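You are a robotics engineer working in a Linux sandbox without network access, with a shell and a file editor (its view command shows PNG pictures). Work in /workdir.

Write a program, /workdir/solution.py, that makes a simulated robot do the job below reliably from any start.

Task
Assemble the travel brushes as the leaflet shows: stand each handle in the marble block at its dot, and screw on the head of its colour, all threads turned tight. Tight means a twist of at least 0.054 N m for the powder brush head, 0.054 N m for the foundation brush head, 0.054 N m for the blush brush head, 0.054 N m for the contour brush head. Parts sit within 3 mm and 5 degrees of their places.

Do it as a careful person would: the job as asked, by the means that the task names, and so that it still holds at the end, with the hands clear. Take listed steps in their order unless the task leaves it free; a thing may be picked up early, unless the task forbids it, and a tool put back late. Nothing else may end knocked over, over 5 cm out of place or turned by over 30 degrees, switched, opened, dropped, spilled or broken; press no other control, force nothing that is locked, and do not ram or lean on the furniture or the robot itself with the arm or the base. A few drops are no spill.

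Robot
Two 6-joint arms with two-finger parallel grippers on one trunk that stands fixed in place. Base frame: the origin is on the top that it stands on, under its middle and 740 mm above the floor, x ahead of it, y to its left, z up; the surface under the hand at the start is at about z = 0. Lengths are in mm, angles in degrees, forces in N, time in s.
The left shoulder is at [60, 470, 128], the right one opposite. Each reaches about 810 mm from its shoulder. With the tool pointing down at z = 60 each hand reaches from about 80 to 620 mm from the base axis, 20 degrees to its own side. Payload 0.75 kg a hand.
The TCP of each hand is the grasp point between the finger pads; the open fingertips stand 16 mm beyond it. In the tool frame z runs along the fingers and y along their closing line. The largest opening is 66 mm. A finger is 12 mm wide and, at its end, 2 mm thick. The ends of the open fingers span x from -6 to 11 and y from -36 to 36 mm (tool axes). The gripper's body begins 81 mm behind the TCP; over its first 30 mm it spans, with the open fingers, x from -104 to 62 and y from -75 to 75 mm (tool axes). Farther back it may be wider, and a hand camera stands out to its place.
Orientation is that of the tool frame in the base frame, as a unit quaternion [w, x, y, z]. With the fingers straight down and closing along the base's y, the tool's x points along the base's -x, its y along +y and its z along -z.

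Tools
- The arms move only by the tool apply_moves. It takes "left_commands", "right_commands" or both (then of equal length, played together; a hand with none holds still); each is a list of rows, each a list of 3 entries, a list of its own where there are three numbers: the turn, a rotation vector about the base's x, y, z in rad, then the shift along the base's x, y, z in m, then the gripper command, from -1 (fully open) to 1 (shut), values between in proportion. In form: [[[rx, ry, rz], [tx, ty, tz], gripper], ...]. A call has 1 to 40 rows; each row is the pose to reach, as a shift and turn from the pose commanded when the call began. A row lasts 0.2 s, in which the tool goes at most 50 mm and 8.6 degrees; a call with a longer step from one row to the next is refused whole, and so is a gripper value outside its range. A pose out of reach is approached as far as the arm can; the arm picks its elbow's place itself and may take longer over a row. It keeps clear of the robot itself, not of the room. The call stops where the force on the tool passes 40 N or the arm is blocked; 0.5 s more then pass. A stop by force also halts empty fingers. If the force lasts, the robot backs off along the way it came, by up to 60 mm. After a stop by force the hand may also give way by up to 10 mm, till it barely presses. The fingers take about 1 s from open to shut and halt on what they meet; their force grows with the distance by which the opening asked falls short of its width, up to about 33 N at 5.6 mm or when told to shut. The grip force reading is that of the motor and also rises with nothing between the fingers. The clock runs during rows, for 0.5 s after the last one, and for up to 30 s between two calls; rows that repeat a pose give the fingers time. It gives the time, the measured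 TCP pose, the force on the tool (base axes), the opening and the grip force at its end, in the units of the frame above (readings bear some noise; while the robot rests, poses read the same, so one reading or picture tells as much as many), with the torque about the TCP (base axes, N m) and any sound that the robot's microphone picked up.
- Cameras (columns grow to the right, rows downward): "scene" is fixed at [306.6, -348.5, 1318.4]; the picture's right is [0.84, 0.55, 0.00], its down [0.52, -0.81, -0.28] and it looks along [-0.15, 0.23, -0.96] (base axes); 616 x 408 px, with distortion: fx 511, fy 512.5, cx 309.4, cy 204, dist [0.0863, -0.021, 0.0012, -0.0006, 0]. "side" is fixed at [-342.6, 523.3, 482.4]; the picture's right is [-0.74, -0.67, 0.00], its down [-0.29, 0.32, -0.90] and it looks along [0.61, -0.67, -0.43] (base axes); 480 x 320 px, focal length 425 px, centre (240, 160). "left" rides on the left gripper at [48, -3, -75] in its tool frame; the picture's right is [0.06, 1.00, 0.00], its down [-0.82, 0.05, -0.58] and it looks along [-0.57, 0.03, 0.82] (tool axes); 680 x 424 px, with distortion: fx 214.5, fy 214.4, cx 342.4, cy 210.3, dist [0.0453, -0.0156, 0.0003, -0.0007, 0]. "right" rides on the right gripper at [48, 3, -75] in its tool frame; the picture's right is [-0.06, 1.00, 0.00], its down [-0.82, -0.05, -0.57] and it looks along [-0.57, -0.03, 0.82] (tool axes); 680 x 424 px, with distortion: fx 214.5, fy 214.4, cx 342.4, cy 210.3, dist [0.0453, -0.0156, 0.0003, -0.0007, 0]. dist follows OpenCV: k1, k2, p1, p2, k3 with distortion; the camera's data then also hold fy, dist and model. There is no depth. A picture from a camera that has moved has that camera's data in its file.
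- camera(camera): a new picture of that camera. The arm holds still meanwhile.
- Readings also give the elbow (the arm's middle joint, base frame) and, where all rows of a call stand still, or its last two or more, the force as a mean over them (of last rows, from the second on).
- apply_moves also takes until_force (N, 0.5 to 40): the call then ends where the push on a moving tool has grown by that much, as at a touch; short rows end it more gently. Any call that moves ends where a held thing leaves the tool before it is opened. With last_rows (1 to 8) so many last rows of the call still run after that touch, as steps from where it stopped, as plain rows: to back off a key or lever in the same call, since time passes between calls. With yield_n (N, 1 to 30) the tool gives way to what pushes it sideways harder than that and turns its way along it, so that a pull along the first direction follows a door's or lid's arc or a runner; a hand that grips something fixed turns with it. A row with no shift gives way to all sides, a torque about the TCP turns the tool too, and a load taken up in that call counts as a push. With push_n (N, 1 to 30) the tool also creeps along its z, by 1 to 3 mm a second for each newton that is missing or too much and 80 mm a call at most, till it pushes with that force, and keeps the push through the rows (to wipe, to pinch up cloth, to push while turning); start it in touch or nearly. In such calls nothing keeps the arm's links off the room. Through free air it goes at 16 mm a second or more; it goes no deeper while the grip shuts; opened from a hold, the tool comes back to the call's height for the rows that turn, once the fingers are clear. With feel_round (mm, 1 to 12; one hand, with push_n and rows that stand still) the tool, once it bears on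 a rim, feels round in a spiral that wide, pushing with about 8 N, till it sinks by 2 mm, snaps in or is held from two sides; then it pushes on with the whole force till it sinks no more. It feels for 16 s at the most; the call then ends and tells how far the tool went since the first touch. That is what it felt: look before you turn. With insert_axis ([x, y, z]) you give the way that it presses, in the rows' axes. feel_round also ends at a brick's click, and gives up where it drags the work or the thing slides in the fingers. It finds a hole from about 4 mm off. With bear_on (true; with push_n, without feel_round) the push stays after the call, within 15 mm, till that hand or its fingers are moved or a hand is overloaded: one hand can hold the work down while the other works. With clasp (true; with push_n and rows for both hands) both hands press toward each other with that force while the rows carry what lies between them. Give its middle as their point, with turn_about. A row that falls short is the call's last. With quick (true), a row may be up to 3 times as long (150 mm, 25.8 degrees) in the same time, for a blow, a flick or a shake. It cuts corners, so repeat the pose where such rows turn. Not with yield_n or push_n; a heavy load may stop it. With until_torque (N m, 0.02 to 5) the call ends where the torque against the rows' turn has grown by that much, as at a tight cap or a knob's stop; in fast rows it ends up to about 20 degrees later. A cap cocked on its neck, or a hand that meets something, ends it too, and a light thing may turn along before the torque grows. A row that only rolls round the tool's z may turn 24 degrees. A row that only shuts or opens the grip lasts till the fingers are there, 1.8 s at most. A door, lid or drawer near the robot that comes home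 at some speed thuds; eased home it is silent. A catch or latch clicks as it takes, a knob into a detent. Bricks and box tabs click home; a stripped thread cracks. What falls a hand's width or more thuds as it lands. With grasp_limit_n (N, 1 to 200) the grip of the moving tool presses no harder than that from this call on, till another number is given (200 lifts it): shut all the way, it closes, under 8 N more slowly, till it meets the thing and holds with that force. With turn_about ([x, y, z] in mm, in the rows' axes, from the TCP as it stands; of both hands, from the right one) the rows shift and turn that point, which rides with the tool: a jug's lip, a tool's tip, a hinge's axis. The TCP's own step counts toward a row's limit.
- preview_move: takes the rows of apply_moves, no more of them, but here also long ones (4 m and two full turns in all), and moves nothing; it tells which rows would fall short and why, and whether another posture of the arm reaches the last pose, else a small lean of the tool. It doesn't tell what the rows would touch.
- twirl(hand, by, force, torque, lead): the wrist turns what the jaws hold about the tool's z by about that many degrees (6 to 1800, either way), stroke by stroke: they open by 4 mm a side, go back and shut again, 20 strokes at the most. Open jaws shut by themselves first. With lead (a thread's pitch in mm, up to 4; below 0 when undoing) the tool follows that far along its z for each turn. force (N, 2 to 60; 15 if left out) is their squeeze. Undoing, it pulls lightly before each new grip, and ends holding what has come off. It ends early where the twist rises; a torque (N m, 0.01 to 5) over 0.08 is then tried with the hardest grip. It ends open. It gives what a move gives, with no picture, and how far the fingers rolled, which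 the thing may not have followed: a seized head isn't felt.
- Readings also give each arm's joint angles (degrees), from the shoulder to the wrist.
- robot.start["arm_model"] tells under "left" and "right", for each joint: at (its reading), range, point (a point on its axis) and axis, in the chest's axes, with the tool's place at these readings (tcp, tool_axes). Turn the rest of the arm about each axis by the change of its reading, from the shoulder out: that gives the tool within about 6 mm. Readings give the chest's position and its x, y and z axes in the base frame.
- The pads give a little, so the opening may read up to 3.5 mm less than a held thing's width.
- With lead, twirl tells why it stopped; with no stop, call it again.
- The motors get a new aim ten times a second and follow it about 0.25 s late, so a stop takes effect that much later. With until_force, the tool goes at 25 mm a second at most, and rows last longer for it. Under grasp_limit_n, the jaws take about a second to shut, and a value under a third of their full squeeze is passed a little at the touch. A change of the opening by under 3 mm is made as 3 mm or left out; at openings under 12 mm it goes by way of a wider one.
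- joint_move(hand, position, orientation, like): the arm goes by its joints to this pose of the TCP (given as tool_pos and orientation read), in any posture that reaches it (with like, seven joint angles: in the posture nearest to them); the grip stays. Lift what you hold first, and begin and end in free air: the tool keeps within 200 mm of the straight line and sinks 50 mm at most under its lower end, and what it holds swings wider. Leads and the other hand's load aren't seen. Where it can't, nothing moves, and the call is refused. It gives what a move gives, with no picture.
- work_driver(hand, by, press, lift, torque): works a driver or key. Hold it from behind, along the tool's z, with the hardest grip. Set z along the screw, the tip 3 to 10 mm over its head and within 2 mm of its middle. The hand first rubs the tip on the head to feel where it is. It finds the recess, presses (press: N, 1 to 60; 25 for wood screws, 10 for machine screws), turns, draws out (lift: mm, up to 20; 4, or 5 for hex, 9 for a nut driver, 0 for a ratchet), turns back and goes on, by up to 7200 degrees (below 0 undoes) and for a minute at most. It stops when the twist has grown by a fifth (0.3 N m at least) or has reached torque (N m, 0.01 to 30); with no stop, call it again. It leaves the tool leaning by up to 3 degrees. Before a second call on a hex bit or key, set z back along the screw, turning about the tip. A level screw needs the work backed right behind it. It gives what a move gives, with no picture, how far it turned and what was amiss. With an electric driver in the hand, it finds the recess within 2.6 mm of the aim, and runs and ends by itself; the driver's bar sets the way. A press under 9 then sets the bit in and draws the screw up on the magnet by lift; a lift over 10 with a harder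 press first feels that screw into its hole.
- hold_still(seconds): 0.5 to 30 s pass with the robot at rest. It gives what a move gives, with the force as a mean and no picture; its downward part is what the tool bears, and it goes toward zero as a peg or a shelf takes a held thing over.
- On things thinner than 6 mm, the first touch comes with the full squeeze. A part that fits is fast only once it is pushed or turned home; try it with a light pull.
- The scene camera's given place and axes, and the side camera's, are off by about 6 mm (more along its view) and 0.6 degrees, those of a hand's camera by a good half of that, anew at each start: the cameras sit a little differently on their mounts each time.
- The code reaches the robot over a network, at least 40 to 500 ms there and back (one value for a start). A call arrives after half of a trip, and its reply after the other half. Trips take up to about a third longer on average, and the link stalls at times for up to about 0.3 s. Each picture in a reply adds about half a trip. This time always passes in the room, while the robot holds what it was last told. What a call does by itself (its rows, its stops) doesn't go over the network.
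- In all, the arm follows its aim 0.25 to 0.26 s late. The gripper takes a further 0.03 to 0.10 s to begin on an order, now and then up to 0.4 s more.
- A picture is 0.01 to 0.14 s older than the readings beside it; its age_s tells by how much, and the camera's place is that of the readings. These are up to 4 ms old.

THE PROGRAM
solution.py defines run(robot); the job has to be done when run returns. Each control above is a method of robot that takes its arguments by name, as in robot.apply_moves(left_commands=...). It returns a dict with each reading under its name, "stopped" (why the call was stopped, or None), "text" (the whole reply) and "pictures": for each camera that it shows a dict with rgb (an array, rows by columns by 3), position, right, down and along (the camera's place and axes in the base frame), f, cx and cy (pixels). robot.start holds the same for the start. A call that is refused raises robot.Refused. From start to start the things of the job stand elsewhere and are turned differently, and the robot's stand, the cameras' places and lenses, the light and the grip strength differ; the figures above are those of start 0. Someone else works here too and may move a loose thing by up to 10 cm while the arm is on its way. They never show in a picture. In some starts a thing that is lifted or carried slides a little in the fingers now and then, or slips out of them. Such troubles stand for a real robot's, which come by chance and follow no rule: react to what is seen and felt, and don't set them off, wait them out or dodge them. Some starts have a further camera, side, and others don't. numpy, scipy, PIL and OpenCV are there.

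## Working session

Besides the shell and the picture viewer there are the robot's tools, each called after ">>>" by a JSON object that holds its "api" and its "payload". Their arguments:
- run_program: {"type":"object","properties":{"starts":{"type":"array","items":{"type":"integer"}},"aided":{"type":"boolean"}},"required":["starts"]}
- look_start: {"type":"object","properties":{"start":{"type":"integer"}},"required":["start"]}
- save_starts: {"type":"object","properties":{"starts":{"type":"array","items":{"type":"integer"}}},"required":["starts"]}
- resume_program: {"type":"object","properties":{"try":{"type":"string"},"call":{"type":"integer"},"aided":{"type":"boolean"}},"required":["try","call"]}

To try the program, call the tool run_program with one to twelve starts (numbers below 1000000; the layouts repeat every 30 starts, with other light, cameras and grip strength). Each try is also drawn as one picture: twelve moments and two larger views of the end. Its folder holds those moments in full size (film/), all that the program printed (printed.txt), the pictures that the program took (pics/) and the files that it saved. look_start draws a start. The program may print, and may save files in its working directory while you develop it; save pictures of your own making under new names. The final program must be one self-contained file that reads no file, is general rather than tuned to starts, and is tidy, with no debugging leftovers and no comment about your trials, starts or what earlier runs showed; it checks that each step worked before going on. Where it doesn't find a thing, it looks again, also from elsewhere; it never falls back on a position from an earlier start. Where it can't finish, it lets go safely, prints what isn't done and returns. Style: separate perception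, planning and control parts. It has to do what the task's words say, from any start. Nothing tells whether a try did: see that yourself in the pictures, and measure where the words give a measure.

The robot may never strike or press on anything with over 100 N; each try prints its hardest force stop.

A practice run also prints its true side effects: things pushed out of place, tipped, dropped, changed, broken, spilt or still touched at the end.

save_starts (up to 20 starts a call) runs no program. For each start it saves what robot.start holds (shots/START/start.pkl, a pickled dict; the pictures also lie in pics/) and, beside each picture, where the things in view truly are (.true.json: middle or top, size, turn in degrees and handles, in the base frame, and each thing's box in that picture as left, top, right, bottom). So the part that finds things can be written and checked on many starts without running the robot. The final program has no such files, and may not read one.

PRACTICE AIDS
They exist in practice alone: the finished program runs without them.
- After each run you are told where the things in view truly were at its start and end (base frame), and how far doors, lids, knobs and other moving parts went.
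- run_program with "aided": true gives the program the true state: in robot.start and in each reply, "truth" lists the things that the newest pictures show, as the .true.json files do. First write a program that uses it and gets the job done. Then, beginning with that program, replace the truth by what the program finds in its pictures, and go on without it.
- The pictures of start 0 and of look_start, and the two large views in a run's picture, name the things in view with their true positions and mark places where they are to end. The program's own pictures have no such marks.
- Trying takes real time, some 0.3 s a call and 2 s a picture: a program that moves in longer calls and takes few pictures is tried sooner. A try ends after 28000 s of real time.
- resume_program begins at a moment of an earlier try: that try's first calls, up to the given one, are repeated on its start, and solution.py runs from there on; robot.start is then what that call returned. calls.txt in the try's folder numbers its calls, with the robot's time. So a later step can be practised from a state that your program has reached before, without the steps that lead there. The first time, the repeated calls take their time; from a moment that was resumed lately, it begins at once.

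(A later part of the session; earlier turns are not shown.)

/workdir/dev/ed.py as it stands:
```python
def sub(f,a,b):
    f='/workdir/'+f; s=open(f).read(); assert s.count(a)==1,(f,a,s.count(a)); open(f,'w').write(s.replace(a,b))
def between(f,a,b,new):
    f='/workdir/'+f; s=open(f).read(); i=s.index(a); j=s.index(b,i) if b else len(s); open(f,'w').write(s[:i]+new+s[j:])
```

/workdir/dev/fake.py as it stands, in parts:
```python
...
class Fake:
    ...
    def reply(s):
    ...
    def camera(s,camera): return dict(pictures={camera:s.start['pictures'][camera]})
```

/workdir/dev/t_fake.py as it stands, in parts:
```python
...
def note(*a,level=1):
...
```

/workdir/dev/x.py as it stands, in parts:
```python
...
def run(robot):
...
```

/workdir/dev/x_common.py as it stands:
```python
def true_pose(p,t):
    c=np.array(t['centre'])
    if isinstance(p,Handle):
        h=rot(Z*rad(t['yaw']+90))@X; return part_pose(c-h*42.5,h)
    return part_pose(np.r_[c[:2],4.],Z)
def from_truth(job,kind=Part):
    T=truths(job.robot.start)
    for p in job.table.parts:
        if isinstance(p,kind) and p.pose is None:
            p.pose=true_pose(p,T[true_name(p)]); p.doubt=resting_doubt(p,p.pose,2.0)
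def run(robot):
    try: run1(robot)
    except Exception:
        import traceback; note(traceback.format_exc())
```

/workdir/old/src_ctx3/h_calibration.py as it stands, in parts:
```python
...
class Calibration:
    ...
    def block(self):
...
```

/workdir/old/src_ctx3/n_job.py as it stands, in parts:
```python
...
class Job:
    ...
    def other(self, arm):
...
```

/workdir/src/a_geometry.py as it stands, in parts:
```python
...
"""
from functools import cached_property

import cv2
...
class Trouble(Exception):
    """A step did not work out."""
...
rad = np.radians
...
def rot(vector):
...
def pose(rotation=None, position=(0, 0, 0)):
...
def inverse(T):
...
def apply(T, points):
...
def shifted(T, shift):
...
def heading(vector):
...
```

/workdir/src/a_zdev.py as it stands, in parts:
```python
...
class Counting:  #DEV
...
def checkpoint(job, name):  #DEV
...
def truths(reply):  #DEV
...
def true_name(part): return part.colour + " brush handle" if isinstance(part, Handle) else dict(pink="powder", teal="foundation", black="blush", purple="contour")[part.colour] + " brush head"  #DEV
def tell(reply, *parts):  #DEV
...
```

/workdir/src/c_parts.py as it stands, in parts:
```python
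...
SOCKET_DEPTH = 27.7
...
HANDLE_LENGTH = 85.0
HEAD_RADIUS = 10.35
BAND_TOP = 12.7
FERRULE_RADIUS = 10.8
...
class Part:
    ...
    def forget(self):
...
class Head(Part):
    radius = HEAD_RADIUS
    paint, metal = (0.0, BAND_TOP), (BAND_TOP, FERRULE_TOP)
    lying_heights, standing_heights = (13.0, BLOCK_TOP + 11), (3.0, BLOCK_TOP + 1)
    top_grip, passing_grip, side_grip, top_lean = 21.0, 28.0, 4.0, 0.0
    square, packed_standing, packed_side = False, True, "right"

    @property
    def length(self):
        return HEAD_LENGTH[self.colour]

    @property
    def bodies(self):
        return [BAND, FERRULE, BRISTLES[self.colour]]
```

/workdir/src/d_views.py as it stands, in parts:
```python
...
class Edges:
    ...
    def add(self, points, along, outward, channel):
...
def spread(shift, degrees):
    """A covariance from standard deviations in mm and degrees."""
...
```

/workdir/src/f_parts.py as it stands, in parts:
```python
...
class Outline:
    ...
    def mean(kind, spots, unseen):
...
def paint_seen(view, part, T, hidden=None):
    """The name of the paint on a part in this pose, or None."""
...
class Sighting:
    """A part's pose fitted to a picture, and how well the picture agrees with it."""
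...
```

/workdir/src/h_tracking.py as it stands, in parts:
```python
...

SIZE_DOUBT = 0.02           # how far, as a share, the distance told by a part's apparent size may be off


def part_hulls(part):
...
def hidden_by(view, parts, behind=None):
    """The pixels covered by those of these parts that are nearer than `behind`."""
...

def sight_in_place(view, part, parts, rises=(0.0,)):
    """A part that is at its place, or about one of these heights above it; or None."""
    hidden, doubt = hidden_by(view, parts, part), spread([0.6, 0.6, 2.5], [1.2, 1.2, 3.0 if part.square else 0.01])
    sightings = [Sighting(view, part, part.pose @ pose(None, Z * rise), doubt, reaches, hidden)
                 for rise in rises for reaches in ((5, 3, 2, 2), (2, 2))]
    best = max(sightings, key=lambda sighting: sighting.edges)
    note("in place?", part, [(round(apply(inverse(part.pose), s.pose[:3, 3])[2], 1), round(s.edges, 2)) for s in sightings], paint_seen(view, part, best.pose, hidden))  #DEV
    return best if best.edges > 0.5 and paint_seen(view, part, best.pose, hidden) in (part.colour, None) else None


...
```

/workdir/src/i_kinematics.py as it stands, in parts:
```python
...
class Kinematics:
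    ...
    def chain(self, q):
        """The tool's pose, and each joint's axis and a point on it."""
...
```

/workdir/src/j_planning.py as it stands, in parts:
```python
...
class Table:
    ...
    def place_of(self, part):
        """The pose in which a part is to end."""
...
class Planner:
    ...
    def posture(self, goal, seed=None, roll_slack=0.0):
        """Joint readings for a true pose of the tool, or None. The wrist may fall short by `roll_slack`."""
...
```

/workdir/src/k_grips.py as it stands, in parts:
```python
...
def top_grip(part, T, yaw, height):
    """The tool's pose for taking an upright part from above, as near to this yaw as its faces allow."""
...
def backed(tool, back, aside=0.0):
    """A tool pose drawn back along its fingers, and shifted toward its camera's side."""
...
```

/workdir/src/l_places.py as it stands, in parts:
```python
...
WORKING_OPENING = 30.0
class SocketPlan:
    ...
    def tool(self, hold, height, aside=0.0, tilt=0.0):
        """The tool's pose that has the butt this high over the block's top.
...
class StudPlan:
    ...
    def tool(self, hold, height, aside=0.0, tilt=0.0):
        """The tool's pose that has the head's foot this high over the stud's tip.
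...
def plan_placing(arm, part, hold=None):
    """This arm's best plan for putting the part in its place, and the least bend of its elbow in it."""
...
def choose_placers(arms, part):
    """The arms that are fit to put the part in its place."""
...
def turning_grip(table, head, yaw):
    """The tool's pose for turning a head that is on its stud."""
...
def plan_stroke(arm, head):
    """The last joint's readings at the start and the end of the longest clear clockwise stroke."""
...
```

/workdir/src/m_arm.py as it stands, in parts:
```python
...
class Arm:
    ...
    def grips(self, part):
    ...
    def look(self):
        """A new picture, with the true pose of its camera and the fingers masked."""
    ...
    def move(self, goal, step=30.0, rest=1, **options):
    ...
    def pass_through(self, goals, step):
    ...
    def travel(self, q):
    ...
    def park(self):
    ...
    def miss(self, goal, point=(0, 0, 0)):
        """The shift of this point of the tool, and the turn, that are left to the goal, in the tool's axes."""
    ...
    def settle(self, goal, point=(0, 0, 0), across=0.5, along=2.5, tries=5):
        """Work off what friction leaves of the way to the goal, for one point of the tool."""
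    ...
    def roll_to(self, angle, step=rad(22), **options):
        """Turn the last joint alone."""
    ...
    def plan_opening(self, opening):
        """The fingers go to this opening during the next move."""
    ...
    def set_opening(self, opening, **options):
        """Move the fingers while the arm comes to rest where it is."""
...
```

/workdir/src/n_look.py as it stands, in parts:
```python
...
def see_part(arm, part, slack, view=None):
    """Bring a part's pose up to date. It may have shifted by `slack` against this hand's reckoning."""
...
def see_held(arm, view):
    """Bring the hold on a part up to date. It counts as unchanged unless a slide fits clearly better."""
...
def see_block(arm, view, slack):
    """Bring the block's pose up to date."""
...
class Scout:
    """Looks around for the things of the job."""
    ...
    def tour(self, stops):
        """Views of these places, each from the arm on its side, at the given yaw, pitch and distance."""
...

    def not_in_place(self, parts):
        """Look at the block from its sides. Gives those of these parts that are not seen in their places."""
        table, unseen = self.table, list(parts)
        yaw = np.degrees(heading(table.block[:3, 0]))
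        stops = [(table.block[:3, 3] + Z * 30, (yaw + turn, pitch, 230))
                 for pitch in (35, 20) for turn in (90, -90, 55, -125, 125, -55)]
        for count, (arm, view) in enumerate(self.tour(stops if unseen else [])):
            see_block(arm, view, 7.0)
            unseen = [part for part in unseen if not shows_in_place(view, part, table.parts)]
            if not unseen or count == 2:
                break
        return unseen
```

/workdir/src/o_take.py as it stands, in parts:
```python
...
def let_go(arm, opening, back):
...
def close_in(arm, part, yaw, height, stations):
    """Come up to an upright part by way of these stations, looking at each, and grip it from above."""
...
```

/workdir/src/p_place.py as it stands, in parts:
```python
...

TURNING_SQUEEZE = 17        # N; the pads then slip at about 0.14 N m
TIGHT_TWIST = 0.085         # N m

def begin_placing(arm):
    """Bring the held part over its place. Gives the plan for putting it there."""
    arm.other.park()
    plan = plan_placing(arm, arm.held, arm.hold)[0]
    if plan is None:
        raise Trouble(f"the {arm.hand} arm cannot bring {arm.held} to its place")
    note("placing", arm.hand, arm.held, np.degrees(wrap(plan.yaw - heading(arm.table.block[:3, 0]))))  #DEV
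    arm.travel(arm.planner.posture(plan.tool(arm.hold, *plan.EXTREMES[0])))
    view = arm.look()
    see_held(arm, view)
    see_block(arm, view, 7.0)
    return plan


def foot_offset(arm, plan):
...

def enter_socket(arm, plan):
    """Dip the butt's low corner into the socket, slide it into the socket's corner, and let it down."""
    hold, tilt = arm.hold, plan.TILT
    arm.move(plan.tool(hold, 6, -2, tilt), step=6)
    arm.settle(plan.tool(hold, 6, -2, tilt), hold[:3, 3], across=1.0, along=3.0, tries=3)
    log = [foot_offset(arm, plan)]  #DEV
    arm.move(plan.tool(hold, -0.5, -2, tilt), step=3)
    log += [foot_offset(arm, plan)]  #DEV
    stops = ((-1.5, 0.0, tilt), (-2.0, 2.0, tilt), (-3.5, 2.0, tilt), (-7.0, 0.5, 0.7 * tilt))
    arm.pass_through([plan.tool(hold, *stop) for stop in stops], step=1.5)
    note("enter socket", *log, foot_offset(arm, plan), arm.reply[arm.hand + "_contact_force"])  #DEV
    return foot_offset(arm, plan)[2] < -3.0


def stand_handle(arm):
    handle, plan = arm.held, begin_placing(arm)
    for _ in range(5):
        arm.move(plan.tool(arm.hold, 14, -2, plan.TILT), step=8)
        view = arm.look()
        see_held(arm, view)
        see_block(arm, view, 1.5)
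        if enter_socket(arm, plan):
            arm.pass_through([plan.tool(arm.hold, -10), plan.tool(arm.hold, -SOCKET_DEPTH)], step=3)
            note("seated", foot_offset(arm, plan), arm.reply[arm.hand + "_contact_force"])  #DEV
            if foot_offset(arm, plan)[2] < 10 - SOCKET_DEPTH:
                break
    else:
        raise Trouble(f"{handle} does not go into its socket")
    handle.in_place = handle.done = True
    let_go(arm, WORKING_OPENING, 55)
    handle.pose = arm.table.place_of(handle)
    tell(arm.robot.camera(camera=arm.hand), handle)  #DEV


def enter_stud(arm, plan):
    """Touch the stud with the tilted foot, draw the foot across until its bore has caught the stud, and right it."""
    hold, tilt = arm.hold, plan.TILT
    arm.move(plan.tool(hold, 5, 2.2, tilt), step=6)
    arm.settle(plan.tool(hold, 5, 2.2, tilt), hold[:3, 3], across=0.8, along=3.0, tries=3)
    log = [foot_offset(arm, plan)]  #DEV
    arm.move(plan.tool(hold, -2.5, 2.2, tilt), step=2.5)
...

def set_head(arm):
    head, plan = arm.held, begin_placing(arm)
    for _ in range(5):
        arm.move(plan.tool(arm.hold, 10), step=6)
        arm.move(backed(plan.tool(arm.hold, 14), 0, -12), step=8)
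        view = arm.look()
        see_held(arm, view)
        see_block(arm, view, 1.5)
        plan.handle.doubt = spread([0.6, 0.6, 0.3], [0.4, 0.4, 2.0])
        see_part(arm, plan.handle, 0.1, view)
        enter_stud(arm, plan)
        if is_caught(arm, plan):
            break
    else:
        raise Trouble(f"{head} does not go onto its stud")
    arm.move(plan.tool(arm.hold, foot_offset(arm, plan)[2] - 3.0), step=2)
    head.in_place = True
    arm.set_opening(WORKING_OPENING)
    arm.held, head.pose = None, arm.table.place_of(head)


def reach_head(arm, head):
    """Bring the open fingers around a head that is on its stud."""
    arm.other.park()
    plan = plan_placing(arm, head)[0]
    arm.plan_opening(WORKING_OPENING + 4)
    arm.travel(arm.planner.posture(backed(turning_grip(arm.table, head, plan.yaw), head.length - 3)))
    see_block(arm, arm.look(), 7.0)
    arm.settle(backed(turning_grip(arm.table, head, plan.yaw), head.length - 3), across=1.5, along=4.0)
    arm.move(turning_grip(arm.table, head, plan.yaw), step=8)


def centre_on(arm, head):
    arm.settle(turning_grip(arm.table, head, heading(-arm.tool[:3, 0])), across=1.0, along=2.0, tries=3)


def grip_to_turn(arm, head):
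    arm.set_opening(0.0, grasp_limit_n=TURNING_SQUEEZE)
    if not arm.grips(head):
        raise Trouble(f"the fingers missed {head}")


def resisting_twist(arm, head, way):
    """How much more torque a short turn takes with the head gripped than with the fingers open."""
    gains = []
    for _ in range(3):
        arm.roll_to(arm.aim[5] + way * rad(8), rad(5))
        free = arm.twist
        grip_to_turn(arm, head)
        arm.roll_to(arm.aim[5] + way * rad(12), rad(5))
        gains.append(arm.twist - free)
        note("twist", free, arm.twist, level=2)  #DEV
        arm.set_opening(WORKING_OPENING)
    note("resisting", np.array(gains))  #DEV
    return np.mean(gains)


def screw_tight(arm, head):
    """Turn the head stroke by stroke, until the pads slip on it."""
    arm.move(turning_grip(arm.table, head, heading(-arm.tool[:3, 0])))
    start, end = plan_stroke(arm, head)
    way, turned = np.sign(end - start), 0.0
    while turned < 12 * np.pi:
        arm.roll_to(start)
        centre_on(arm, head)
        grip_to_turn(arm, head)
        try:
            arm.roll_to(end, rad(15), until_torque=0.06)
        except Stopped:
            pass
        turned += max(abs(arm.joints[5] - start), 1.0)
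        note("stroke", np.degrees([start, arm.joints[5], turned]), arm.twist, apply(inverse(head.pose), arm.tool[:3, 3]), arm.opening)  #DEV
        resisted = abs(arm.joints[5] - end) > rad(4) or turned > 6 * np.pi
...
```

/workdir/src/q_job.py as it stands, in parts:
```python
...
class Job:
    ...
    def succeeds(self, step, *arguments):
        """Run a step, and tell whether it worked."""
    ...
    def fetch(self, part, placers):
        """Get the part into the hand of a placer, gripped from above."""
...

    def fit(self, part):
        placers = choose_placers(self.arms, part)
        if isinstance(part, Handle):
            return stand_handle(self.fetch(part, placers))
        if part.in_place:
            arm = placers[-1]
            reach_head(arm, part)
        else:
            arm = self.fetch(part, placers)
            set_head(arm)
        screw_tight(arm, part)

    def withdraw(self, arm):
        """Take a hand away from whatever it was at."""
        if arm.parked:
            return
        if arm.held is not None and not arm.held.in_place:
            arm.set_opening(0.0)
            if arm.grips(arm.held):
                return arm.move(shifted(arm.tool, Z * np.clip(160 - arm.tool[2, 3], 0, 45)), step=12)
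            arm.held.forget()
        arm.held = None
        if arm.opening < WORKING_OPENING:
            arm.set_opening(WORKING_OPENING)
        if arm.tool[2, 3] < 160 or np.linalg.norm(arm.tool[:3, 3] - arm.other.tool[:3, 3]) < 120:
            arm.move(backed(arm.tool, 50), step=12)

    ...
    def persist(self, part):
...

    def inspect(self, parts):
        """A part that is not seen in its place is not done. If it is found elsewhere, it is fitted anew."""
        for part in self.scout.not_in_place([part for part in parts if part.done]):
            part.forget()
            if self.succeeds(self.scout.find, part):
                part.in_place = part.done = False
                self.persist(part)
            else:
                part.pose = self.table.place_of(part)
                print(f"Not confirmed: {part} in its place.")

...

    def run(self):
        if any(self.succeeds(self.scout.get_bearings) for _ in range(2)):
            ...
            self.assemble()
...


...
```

```bash
cd /workdir && python3 - <<'E'
import sys; sys.path.insert(0,'dev')
from ed import *
between('src/p_place.py','TURNING_SQUEEZE','def begin_placing','''TURNING_SQUEEZE = 17        # N; the pads then slip at about 0.12 N m
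TIGHT_TWIST = 0.065         # N m


''')
between('src/p_place.py','def enter_socket','def reach_head','''def enter_socket(arm, plan):
    """Dip the butt's low corner into the socket, slide it into the socket's corner, and right it as it goes in."""
    hold, tilt = arm.hold, plan.TILT
    arm.move(plan.tool(hold, 7, -2, tilt), step=6)
    arm.settle(plan.tool(hold, 7, -2, tilt), hold[:3, 3], across=1.0, along=3.0, tries=3)
    arm.move(plan.tool(hold, -0.5, -2, tilt), step=3)
    log = [foot_offset(arm, plan)]  #DEV
    touch = foot_offset(arm, plan)[2]
    arm.move(plan.tool(hold, touch - 0.5, 2, tilt), step=1.5)
    log += [foot_offset(arm, plan)]  #DEV
    stops = ((touch - 4, 1.5, tilt), (-6, 0.7, tilt / 2), (-9, 0, 0))
    arm.pass_through([plan.tool(hold, *stop) for stop in stops], step=1.5)
    note("enter socket", *log, foot_offset(arm, plan), arm.reply[arm.hand + "_contact_force"])  #DEV
    return foot_offset(arm, plan)[2] < -2.5


def let_down(arm, plan):
    """Lower a handle as far as it goes freely, and let go. Drawn back, it would bind and lift the block."""
    for depth in (15, 22, SOCKET_DEPTH):
        arm.move(plan.tool(arm.hold, -depth), step=3)
        note("lowered", foot_offset(arm, plan), arm.reply[arm.hand + "_contact_force"])  #DEV
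        if foot_offset(arm, plan)[2] > 5 - depth:
            break
    let_go(arm, WORKING_OPENING, 55)
    plan.handle.pose = arm.table.place_of(plan.handle)
    tell(arm.robot.camera(camera=arm.hand), plan.handle)  #DEV


def stand_handle(arm):
    handle, plan = arm.held, begin_placing(arm)
    for _ in range(5):
        arm.move(plan.tool(arm.hold, 14, -2, plan.TILT), step=8)
        view = arm.look()
        see_held(arm, view)
        see_block(arm, view, 1.5)
        if enter_socket(arm, plan):
            handle.in_place = True
            return let_down(arm, plan)
        arm.move(plan.tool(arm.hold, 8), step=4)
    raise Trouble(f"{handle} does not go into its socket")


def press_home(arm, handle):
    """Take a handle that has stuck in its socket again, and lower it the rest of the way."""
    arm.other.park()
    plan = plan_placing(arm, handle)[0]
    arm.plan_opening(2 * handle.radius + 27)
    arm.travel(arm.planner.posture(backed(top_grip(handle, handle.pose, plan.yaw, handle.top_grip), 65)))
    view = arm.look()
    see_block(arm, view, 7.0)
    sighting = sight_in_place(view, handle, arm.table.parts)
    if sighting is not None and rise_of(sighting, handle) > HEIGHT_TOLERANCE:
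        handle.pose, handle.doubt = sighting.pose, sighting.covariance
        close_in(arm, handle, plan.yaw, handle.top_grip, [])
        let_down(arm, plan)


def feel_tip(arm, plan):
    """The tool's height at which the head's foot, set off centre, rests on the stud's tip."""
    arm.pass_through([plan.tool(arm.hold, 4, 5.0), plan.tool(arm.hold, -6.5, 5.0)], step=3)
    note("tip", foot_offset(arm, plan), arm.reply[arm.hand + "_contact_force"])  #DEV
    return arm.tool[2, 3]


def enter_stud(arm, plan, tip_level):
    """Touch the stud with the tilted foot, draw the foot across until its bore has caught the stud, and right it."""
    hold, tilt = arm.hold, plan.TILT
    tip = tip_level - plan.tool(hold, 0)[2, 3]
    arm.move(plan.tool(hold, tip + 7, 2.2, tilt), step=6)
    arm.settle(plan.tool(hold, tip + 7, 2.2, tilt), hold[:3, 3], across=0.8, along=3.0, tries=3)
    log = [foot_offset(arm, plan)]  #DEV
    arm.move(plan.tool(hold, tip, 2.2, tilt), step=2.5)
    log += [foot_offset(arm, plan)]  #DEV
    arm.move(plan.tool(hold, tip - 2.7, -6, tilt), step=1.2)
    log += [foot_offset(arm, plan)]  #DEV
    arm.pass_through([plan.tool(hold, tip - 3.7, -1, tilt / 2), plan.tool(hold, tip - 6)], step=1.2)
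    note("enter stud", tip, *log, foot_offset(arm, plan), arm.reply[arm.hand + "_contact_force"], "SUNK", tip_level - arm.tool[2, 3])  #DEV
    return tip_level - arm.tool[2, 3] > 0.62 * STUD_LEAD_IN


def has_taken_handle(arm, plan):
    """Lift the head, and see whether the handle comes along. If it does, set both down again."""
    height = foot_offset(arm, plan)[2]
    arm.move(plan.tool(arm.hold, height + 11), step=4)
    view = arm.look()
    see_block(arm, view, 1.0)
    if not hangs_on(view, arm.held, plan.handle, arm.table.parts):
        return False
    arm.move(plan.tool(arm.hold, height - 2), step=3)
    return True


def set_head(arm):
    head, plan = arm.held, begin_placing(arm)
    for _ in range(6):
        tip_level = feel_tip(arm, plan)
        arm.pass_through([plan.tool(arm.hold, 8, 4.0), backed(plan.tool(arm.hold, 14), 0, -12)], step=6)
        view = arm.look()
        see_held(arm, view)
        see_block(arm, view, 1.5)
        plan.handle.doubt = spread([0.6, 0.6, 0.3], [0.4, 0.4, 2.0])
        see_part(arm, plan.handle, 0.1, view)
        if enter_stud(arm, plan, tip_level) or has_taken_handle(arm, plan):
            head.in_place, head.turned = True, 0.0
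            arm.set_opening(WORKING_OPENING)
            arm.held, head.pose = None, arm.table.place_of(head)
            return
    raise Trouble(f"{head} does not go onto its stud")


''')
between('src/p_place.py','def centre_on',None,'''def centre_on(arm, head):
    goal = turning_grip(arm.table, head, heading(-arm.tool[:3, 0]))
    arm.settle(goal, across=1.0, along=2.8, tries=3)
    arm.settle(goal, across=2.0, along=3.5)
    if np.linalg.norm(arm.miss(goal)[:3]) > 4.5:
        raise Trouble(f"the {arm.hand} hand does not come to {head}")


def grip_to_turn(arm, head):
    arm.set_opening(0.0, grasp_limit_n=TURNING_SQUEEZE)
    if not arm.grips(head):
        raise Trouble(f"the fingers missed {head}")


def stroke(arm, head, start, end):
    """Turn the head with the last joint. Tells whether it went freely all the way."""
    arm.roll_to(start)
    centre_on(arm, head)
    grip_to_turn(arm, head)
    with suppress(Stopped):
        arm.roll_to(end, rad(15), until_torque=0.06)
    head.turned += abs(arm.joints[5] - start)
    note("stroke", np.degrees([start, arm.joints[5], head.turned]), arm.twist, apply(inverse(head.pose), arm.tool[:3, 3]), arm.opening)  #DEV
    arm.set_opening(WORKING_OPENING)
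    return abs(arm.joints[5] - end) < rad(4)


def resisting_twist(arm, head, way):
    """How much more torque a short turn takes with the head gripped than with the fingers open."""
    arm.roll_to(arm.aim[5] + way * rad(8), rad(5))
    free = arm.twist
    grip_to_turn(arm, head)
    arm.roll_to(arm.aim[5] + way * rad(12), rad(5))
    gain = arm.twist - free
    arm.set_opening(WORKING_OPENING)
    return gain


def is_tight(arm, head, start, way):
    """The torque reading is noisy, so it is taken again until the mean is clearly on one side."""
    gains = []
    while len(gains) < 8:
        if len(gains) % 3 == 0:
            arm.roll_to(start)
            centre_on(arm, head)
        gains.append(resisting_twist(arm, head, way))
        if len(gains) >= 3 and abs(np.mean(gains) - TIGHT_TWIST) > 0.06 / np.sqrt(len(gains)):
            break
    note("resisting", np.array(gains), np.mean(gains))  #DEV
    return np.mean(gains) > TIGHT_TWIST


def screw_tight(arm, head):
    """Turn the head stroke by stroke, until the pads slip on it. Near the thread's end the strokes are short."""
    arm.move(turning_grip(arm.table, head, heading(-arm.tool[:3, 0])))
    first, last = plan_stroke(arm, head)
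    way = np.sign(last - first)
    for _ in range(24):
        length = min(abs(last - first), max(THREAD_TURN + rad(20) - head.turned, rad(60)))
        went_freely = stroke(arm, head, first, first + way * length)
        if (head.turned > THREAD_TURN or not went_freely) and is_tight(arm, head, first, way):
            arm.move(backed(arm.tool, head.length - 3), step=15)
            tell(arm.robot.camera(camera=arm.hand), head, arm.table.handles[head.colour])  #DEV
            return
    raise Trouble(f"{head} does not become tight")
''')
sub('src/a_geometry.py','from functools import cached_property','from contextlib import suppress\nfrom functools import cached_property')
sub('src/c_parts.py','HEAD_RADIUS = 10.35\n','STUD_LEAD_IN = 3.2          # how far a head sinks onto the stud before the thread begins\nTHREAD_TURN = 6 * np.pi\nHEAD_RADIUS = 10.35\n')
sub('src/c_parts.py','''    square, packed_standing, packed_side = False, True, "right"
''','''    square, packed_standing, packed_side = False, True, "right"
    turned = 0.0
''')
between('src/h_tracking.py','def sight_in_place',None,'''def sight_in_place(view, part, parts):
    """A part that is at its place, or straight above it; or None."""
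    hidden, doubt = hidden_by(view, parts, part), spread([0.6, 0.6, 2.5], [0.5, 0.5, 3.0 if part.square else 0.01])
    sightings = [Sighting(view, part, part.pose @ pose(None, Z * rise), doubt, reaches, hidden)
                 for rise in range(0, 25 if part.square else 5, 4) for reaches in ((5, 3, 2, 2), (2, 2))]
    best = max(sightings, key=lambda sighting: sighting.edges - 0.004 * abs(rise_of(sighting, part)))
    note("in place?", part, rise_of(best, part), best.edges, paint_seen(view, part, best.pose, hidden), [(round(float(rise_of(s, part)), 1), round(s.edges, 2)) for s in sightings[::2]])  #DEV
    return best if best.edges > 0.55 and paint_seen(view, part, best.pose, hidden) in (part.colour, None) else None


def rise_of(sighting, part):
    return apply(inverse(part.pose), sighting.pose[:3, 3])[2]


def hangs_on(view, head, handle, parts):
    """Whether a handle hangs on the head over it, or rests in its socket."""
    lifted = pose(handle.pose[:3, :3], head.pose[:3, 3] - Z * (HANDLE_LENGTH - STUD_LEAD_IN))
    doubt, hidden = spread([0.7, 0.7, 1.5], [0.3, 0.3, 2.5]), hidden_by(view, parts, handle)
    resting, hanging = (Sighting(view, handle, guess, doubt, (3, 2, 2), hidden) for guess in (handle.pose, lifted))
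    note("hangs?", resting.edges, hanging.edges, lifted[:3, 3] - handle.pose[:3, 3])  #DEV
    return hanging.edges > resting.edges + 0.15
''')
sub('src/h_tracking.py','may be off\n','may be off\nHEIGHT_TOLERANCE = 2.8      # how far a part may stand above its place\n')
between('src/n_look.py','    def not_in_place',None,'''    def rises(self, parts, arm=None):
        """How far these parts stand above their places, as this hand sees it, or else as seen from the block's sides.

        Parts that are not seen at their places are left out.
        """
        table, rises = self.table, {}
        yaw = np.degrees(heading(table.block[:3, 0]))
        stops = [(table.block[:3, 3] + Z * 30, (yaw + turn, pitch, 230))
                 for pitch in (35, 20) for turn in (90, -90, 55, -125, 125, -55)]
        for viewer, view in islice(chain([(arm, arm.look())] if arm else [], self.tour(stops)), 4):
            with suppress(Trouble):
                see_block(viewer, view, 7.0)
                for part in parts:
                    sighting = sight_in_place(view, part, table.parts)
                    if sighting is not None:
                        rises[part] = min(rise_of(sighting, part), rises.get(part, np.inf))
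            if all(rises.get(part, np.inf) < HEIGHT_TOLERANCE for part in parts):
                break
        return rises
''')
sub('src/a_geometry.py','from functools import cached_property','from functools import cached_property\nfrom itertools import chain, islice')
between('src/q_job.py','    def fit(self, part):','    def withdraw','''    def fit(self, part):
        placers = choose_placers(self.arms, part)
        arm = placers[-1] if part.in_place else self.fetch(part, placers)
        if isinstance(part, Handle):
            (press_home if part.in_place else stand_handle)(arm, part)
        else:
            (reach_head if part.in_place else set_head)(arm, part)
            screw_tight(arm, part)
        self.confirm(part, self.scout.rises([part], arm).get(part))

    def confirm(self, part, rise):
        """A part is done unless it is seen to stand too high, or is found elsewhere."""
        part.done = False
        if rise is None:
            part.forget()
            part.in_place = False
            if self.succeeds(self.scout.find, part):
                raise Trouble(f"{part} is not in its place")
            print(f"Not confirmed: {part} in its place.")
            part.in_place, part.pose = True, self.table.place_of(part)
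        elif rise > HEIGHT_TOLERANCE:
            raise Trouble(f"{part} stands too high")
        part.done = True

''')
between('src/q_job.py','    def inspect(self','    def run(self)','''    def inspect(self):
        """Look the finished work over, and fit anew what is no longer in its place."""
        parts = [part for part in self.table.parts if part.done]
        rises = self.scout.rises(parts)
        for part in parts:
            if not self.succeeds(self.confirm, part, rises.get(part)):
                self.persist(part)

    def assemble(self):
        handles, heads = self.table.handles, self.table.heads
        for handle in handles.values():
            self.persist(handle)
            checkpoint(self, "handle_" + handle.colour)  #DEV
        for colour, head in heads.items():
            if handles[colour].done:
                self.persist(head)
            checkpoint(self, "head_" + head.colour)  #DEV
        self.succeeds(self.inspect)

''')
sub('src/p_place.py','''def stand_handle(arm):
    handle, plan = arm.held, begin_placing(arm)''','''def stand_handle(arm, handle):
    plan = begin_placing(arm)''')
sub('src/p_place.py','''def set_head(arm):
    head, plan = arm.held, begin_placing(arm)''','''def set_head(arm, head):
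    plan = begin_placing(arm)''')
E
cat dev/t_fake.py; cat > dev/exp11.py <<'E'
_enter=enter_stud; _seen=set()
def enter_stud(arm,plan,level):
    c=arm.held.colour; first=c not in _seen; _seen.add(c)
    if c=='teal' and first:
        note('DELIBERATE MISS'); old=plan.handle.pose
        plan.handle.pose=shifted(old,rot(Z*plan.yaw)@X*5.5); r=_enter(arm,plan,level); plan.handle.pose=old
    else: r=_enter(arm,plan,level)
    T=truths(arm.robot.camera(camera=arm.hand)); z=T[true_name(arm.held)]['foot_top_z'][0]
    note('ENTERED? mine',r,'true',z<91.6,z)
    if c=='purple' and first and r: note('DELIBERATE DENIAL'); return False
    return r
def run1(robot): Job(Counting(robot)).run()
E
cat dev/x_common.py dev/exp11.py > dev/x.py; python3 dev/build.py dev/x.py
```

```text
"""Runs the job's motions on the stand-in with perception stubbed out."""
import sys,time; from fake import *
import os; os.chdir('/tmp')
exec(open('/workdir/dev/x_common.py').read(),g)
g['keep']=g['checkpoint']=g['record']=g['tell']=lambda *a:None; g['LEVEL']=0
V=int(os.environ.get('V',0)); LOG=[]
def note(*a,level=1):
    if a[0] in('TROUBLE','put down') or V and level<=V: print('  ',*a)
    if a[0]=='placing': LOG.append(f'{a[1][0]}{a[3]:.0f}')
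    if a[0]=='bends': LOG.append(str(a[2].round().astype(int).tolist()))
    if a[0]=='stroke' and abs(abs(a[1][0])-160)>1: LOG.append(f'stroke{a[1][:2].round()}')
g['note']=note
def bearings(s):
    T=truths(s.robot.start); B=T['marble block']; s.table.block=flat_pose(*B['centre'][:2],36,rad(B['yaw'])); L=T['leaflet']; s.table.leaflet=flat_pose(*L['centre'][:2],0,rad(L['yaw']+90))@pose(None,[-96,0,0])
    for a in s.arms:
        a.model.seat=pose(None,[48,0,-75]); a.friction=lambda q:(np.zeros(6),np.zeros(6)); a.look=lambda:None; a.grips=lambda p:True; a.park()
def overview(s):
    for a in s.arms: a.park()
    return s
def bare(s):
    T=truths(s.robot.start); P=np.stack([*np.meshgrid(np.arange(20,420,5.),np.arange(-240,280,5.)),np.zeros((104,80))],-1).reshape(-1,3); r=np.linalg.norm(P,axis=1)-50
    for n in('marble block','handle tray','brush head tray','leaflet'):
        t=T[n]; loc=(P-t['centre'])@rot(Z*rad(t['yaw'])); r=np.minimum(r,box_distance(np.abs(loc[:,:2])-np.array(t['size'][:2])/2)-5)
    return P,r
def scan(s,view,kind): g['from_truth'](s,kind)
S=g['Scout']; S.get_bearings=bearings; S.overview=overview; S.scan=scan; S.find_block=lambda s:None
for n in('see_part','recognise','see_held','see_block'): g[n]=lambda *a:None
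g['bare_spots']=bare; g['shows_in_place']=lambda *a:True; g['is_caught']=lambda *a:True; g['resisting_twist']=lambda *a:1
g['print']=lambda *a:None
for n in sys.argv[1:]:
    f=Fake(int(n)); t=time.time(); LOG.clear(); j=g['Job'](f); j.run()
    print(n,'sim',round(f.t),'cpu',round(time.time()-t),all(p.done for p in j.table.parts),' '.join(LOG),flush=True)
```

```bash
cd /workdir && python3 - <<'E'
import sys; sys.path.insert(0,'dev')
from ed import *
sub('dev/t_fake.py',"g['shows_in_place']=lambda *a:True; g['is_caught']=lambda *a:True;","g['sight_in_place']=lambda *a:True; g['rise_of']=lambda *a:0.;")
sub('dev/t_fake.py',"if a[0]=='stroke' and abs(abs(a[1][0])-160)>1","if a[0]=='stroke' and abs(abs(a[1][0])-160)>1")
E
cd dev && timeout 550 python3 t_fake.py 3 20 28 13
```

```text
   put down the teal handle [135. -10.   0.] 73.41599609664249
   put down the pink handle [135. -10.   0.] 73.41599609664249
   put down the purple handle [135. -10.   0.] 73.41599609664249
   put down the black handle [135. -10.   0.] 73.41599609664249
   put down the teal head [135. -10.   0.] 73.41599609664249
   put down the pink head [135. -10.   0.] 73.41599609664249
   put down the purple head [135. -10.   0.] 73.41599609664249
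   put down the black head [135. -10.   0.] 73.41599609664249
3 sim 861 cpu 16 True [111, 0] l90 [106, 0] l90 [116, 0] l90 [115, 0] l90 [101, 0] l90 [94, 0] l90 [110, 0] l90 [107, 0] l90
20 sim 631 cpu 8 True [65, 95] r90 [64, 101] r90 [64, 76] r90 [65, 87] r90 [54, 82] r90 [51, 91] r90 [50, 55] r90 [54, 71] r90
   put down the teal handle [130. -15.   0.] 73.42719185044027
   put down the purple handle [130. -15.   0.] 73.42719185044027
   put down the black handle [130. -15.   0.] 73.42719185044027
   put down the teal head [130. -15.   0.] 73.42719185044027
   put down the pink head [130. -15.   0.] 118.42719185044027
   put down the purple head [130. -15.   0.] 28.427191850440273
   put down the black head [130. -15.   0.] 28.427191850440273
28 sim 857 cpu 16 True [107, 38] l-90 [107, 44] r90 [78, 0] l90 [85, 23] l90 [99, 0] l-90 [101, 0] l-90 [87, 0] l90 [92, 0] l90
   put down the teal head [100. -15.   0.] 28.415996096642484
   put down the pink head [100. -15.   0.] 28.415996096642484
13 sim 676 cpu 10 True [77, 61] r-90 [64, 54] r-90 [93, 66] r-90 [87, 65] r-90 [59, 43] l90 [36, 22] l90 [81, 56] r-90 [72, 52] r-90
```

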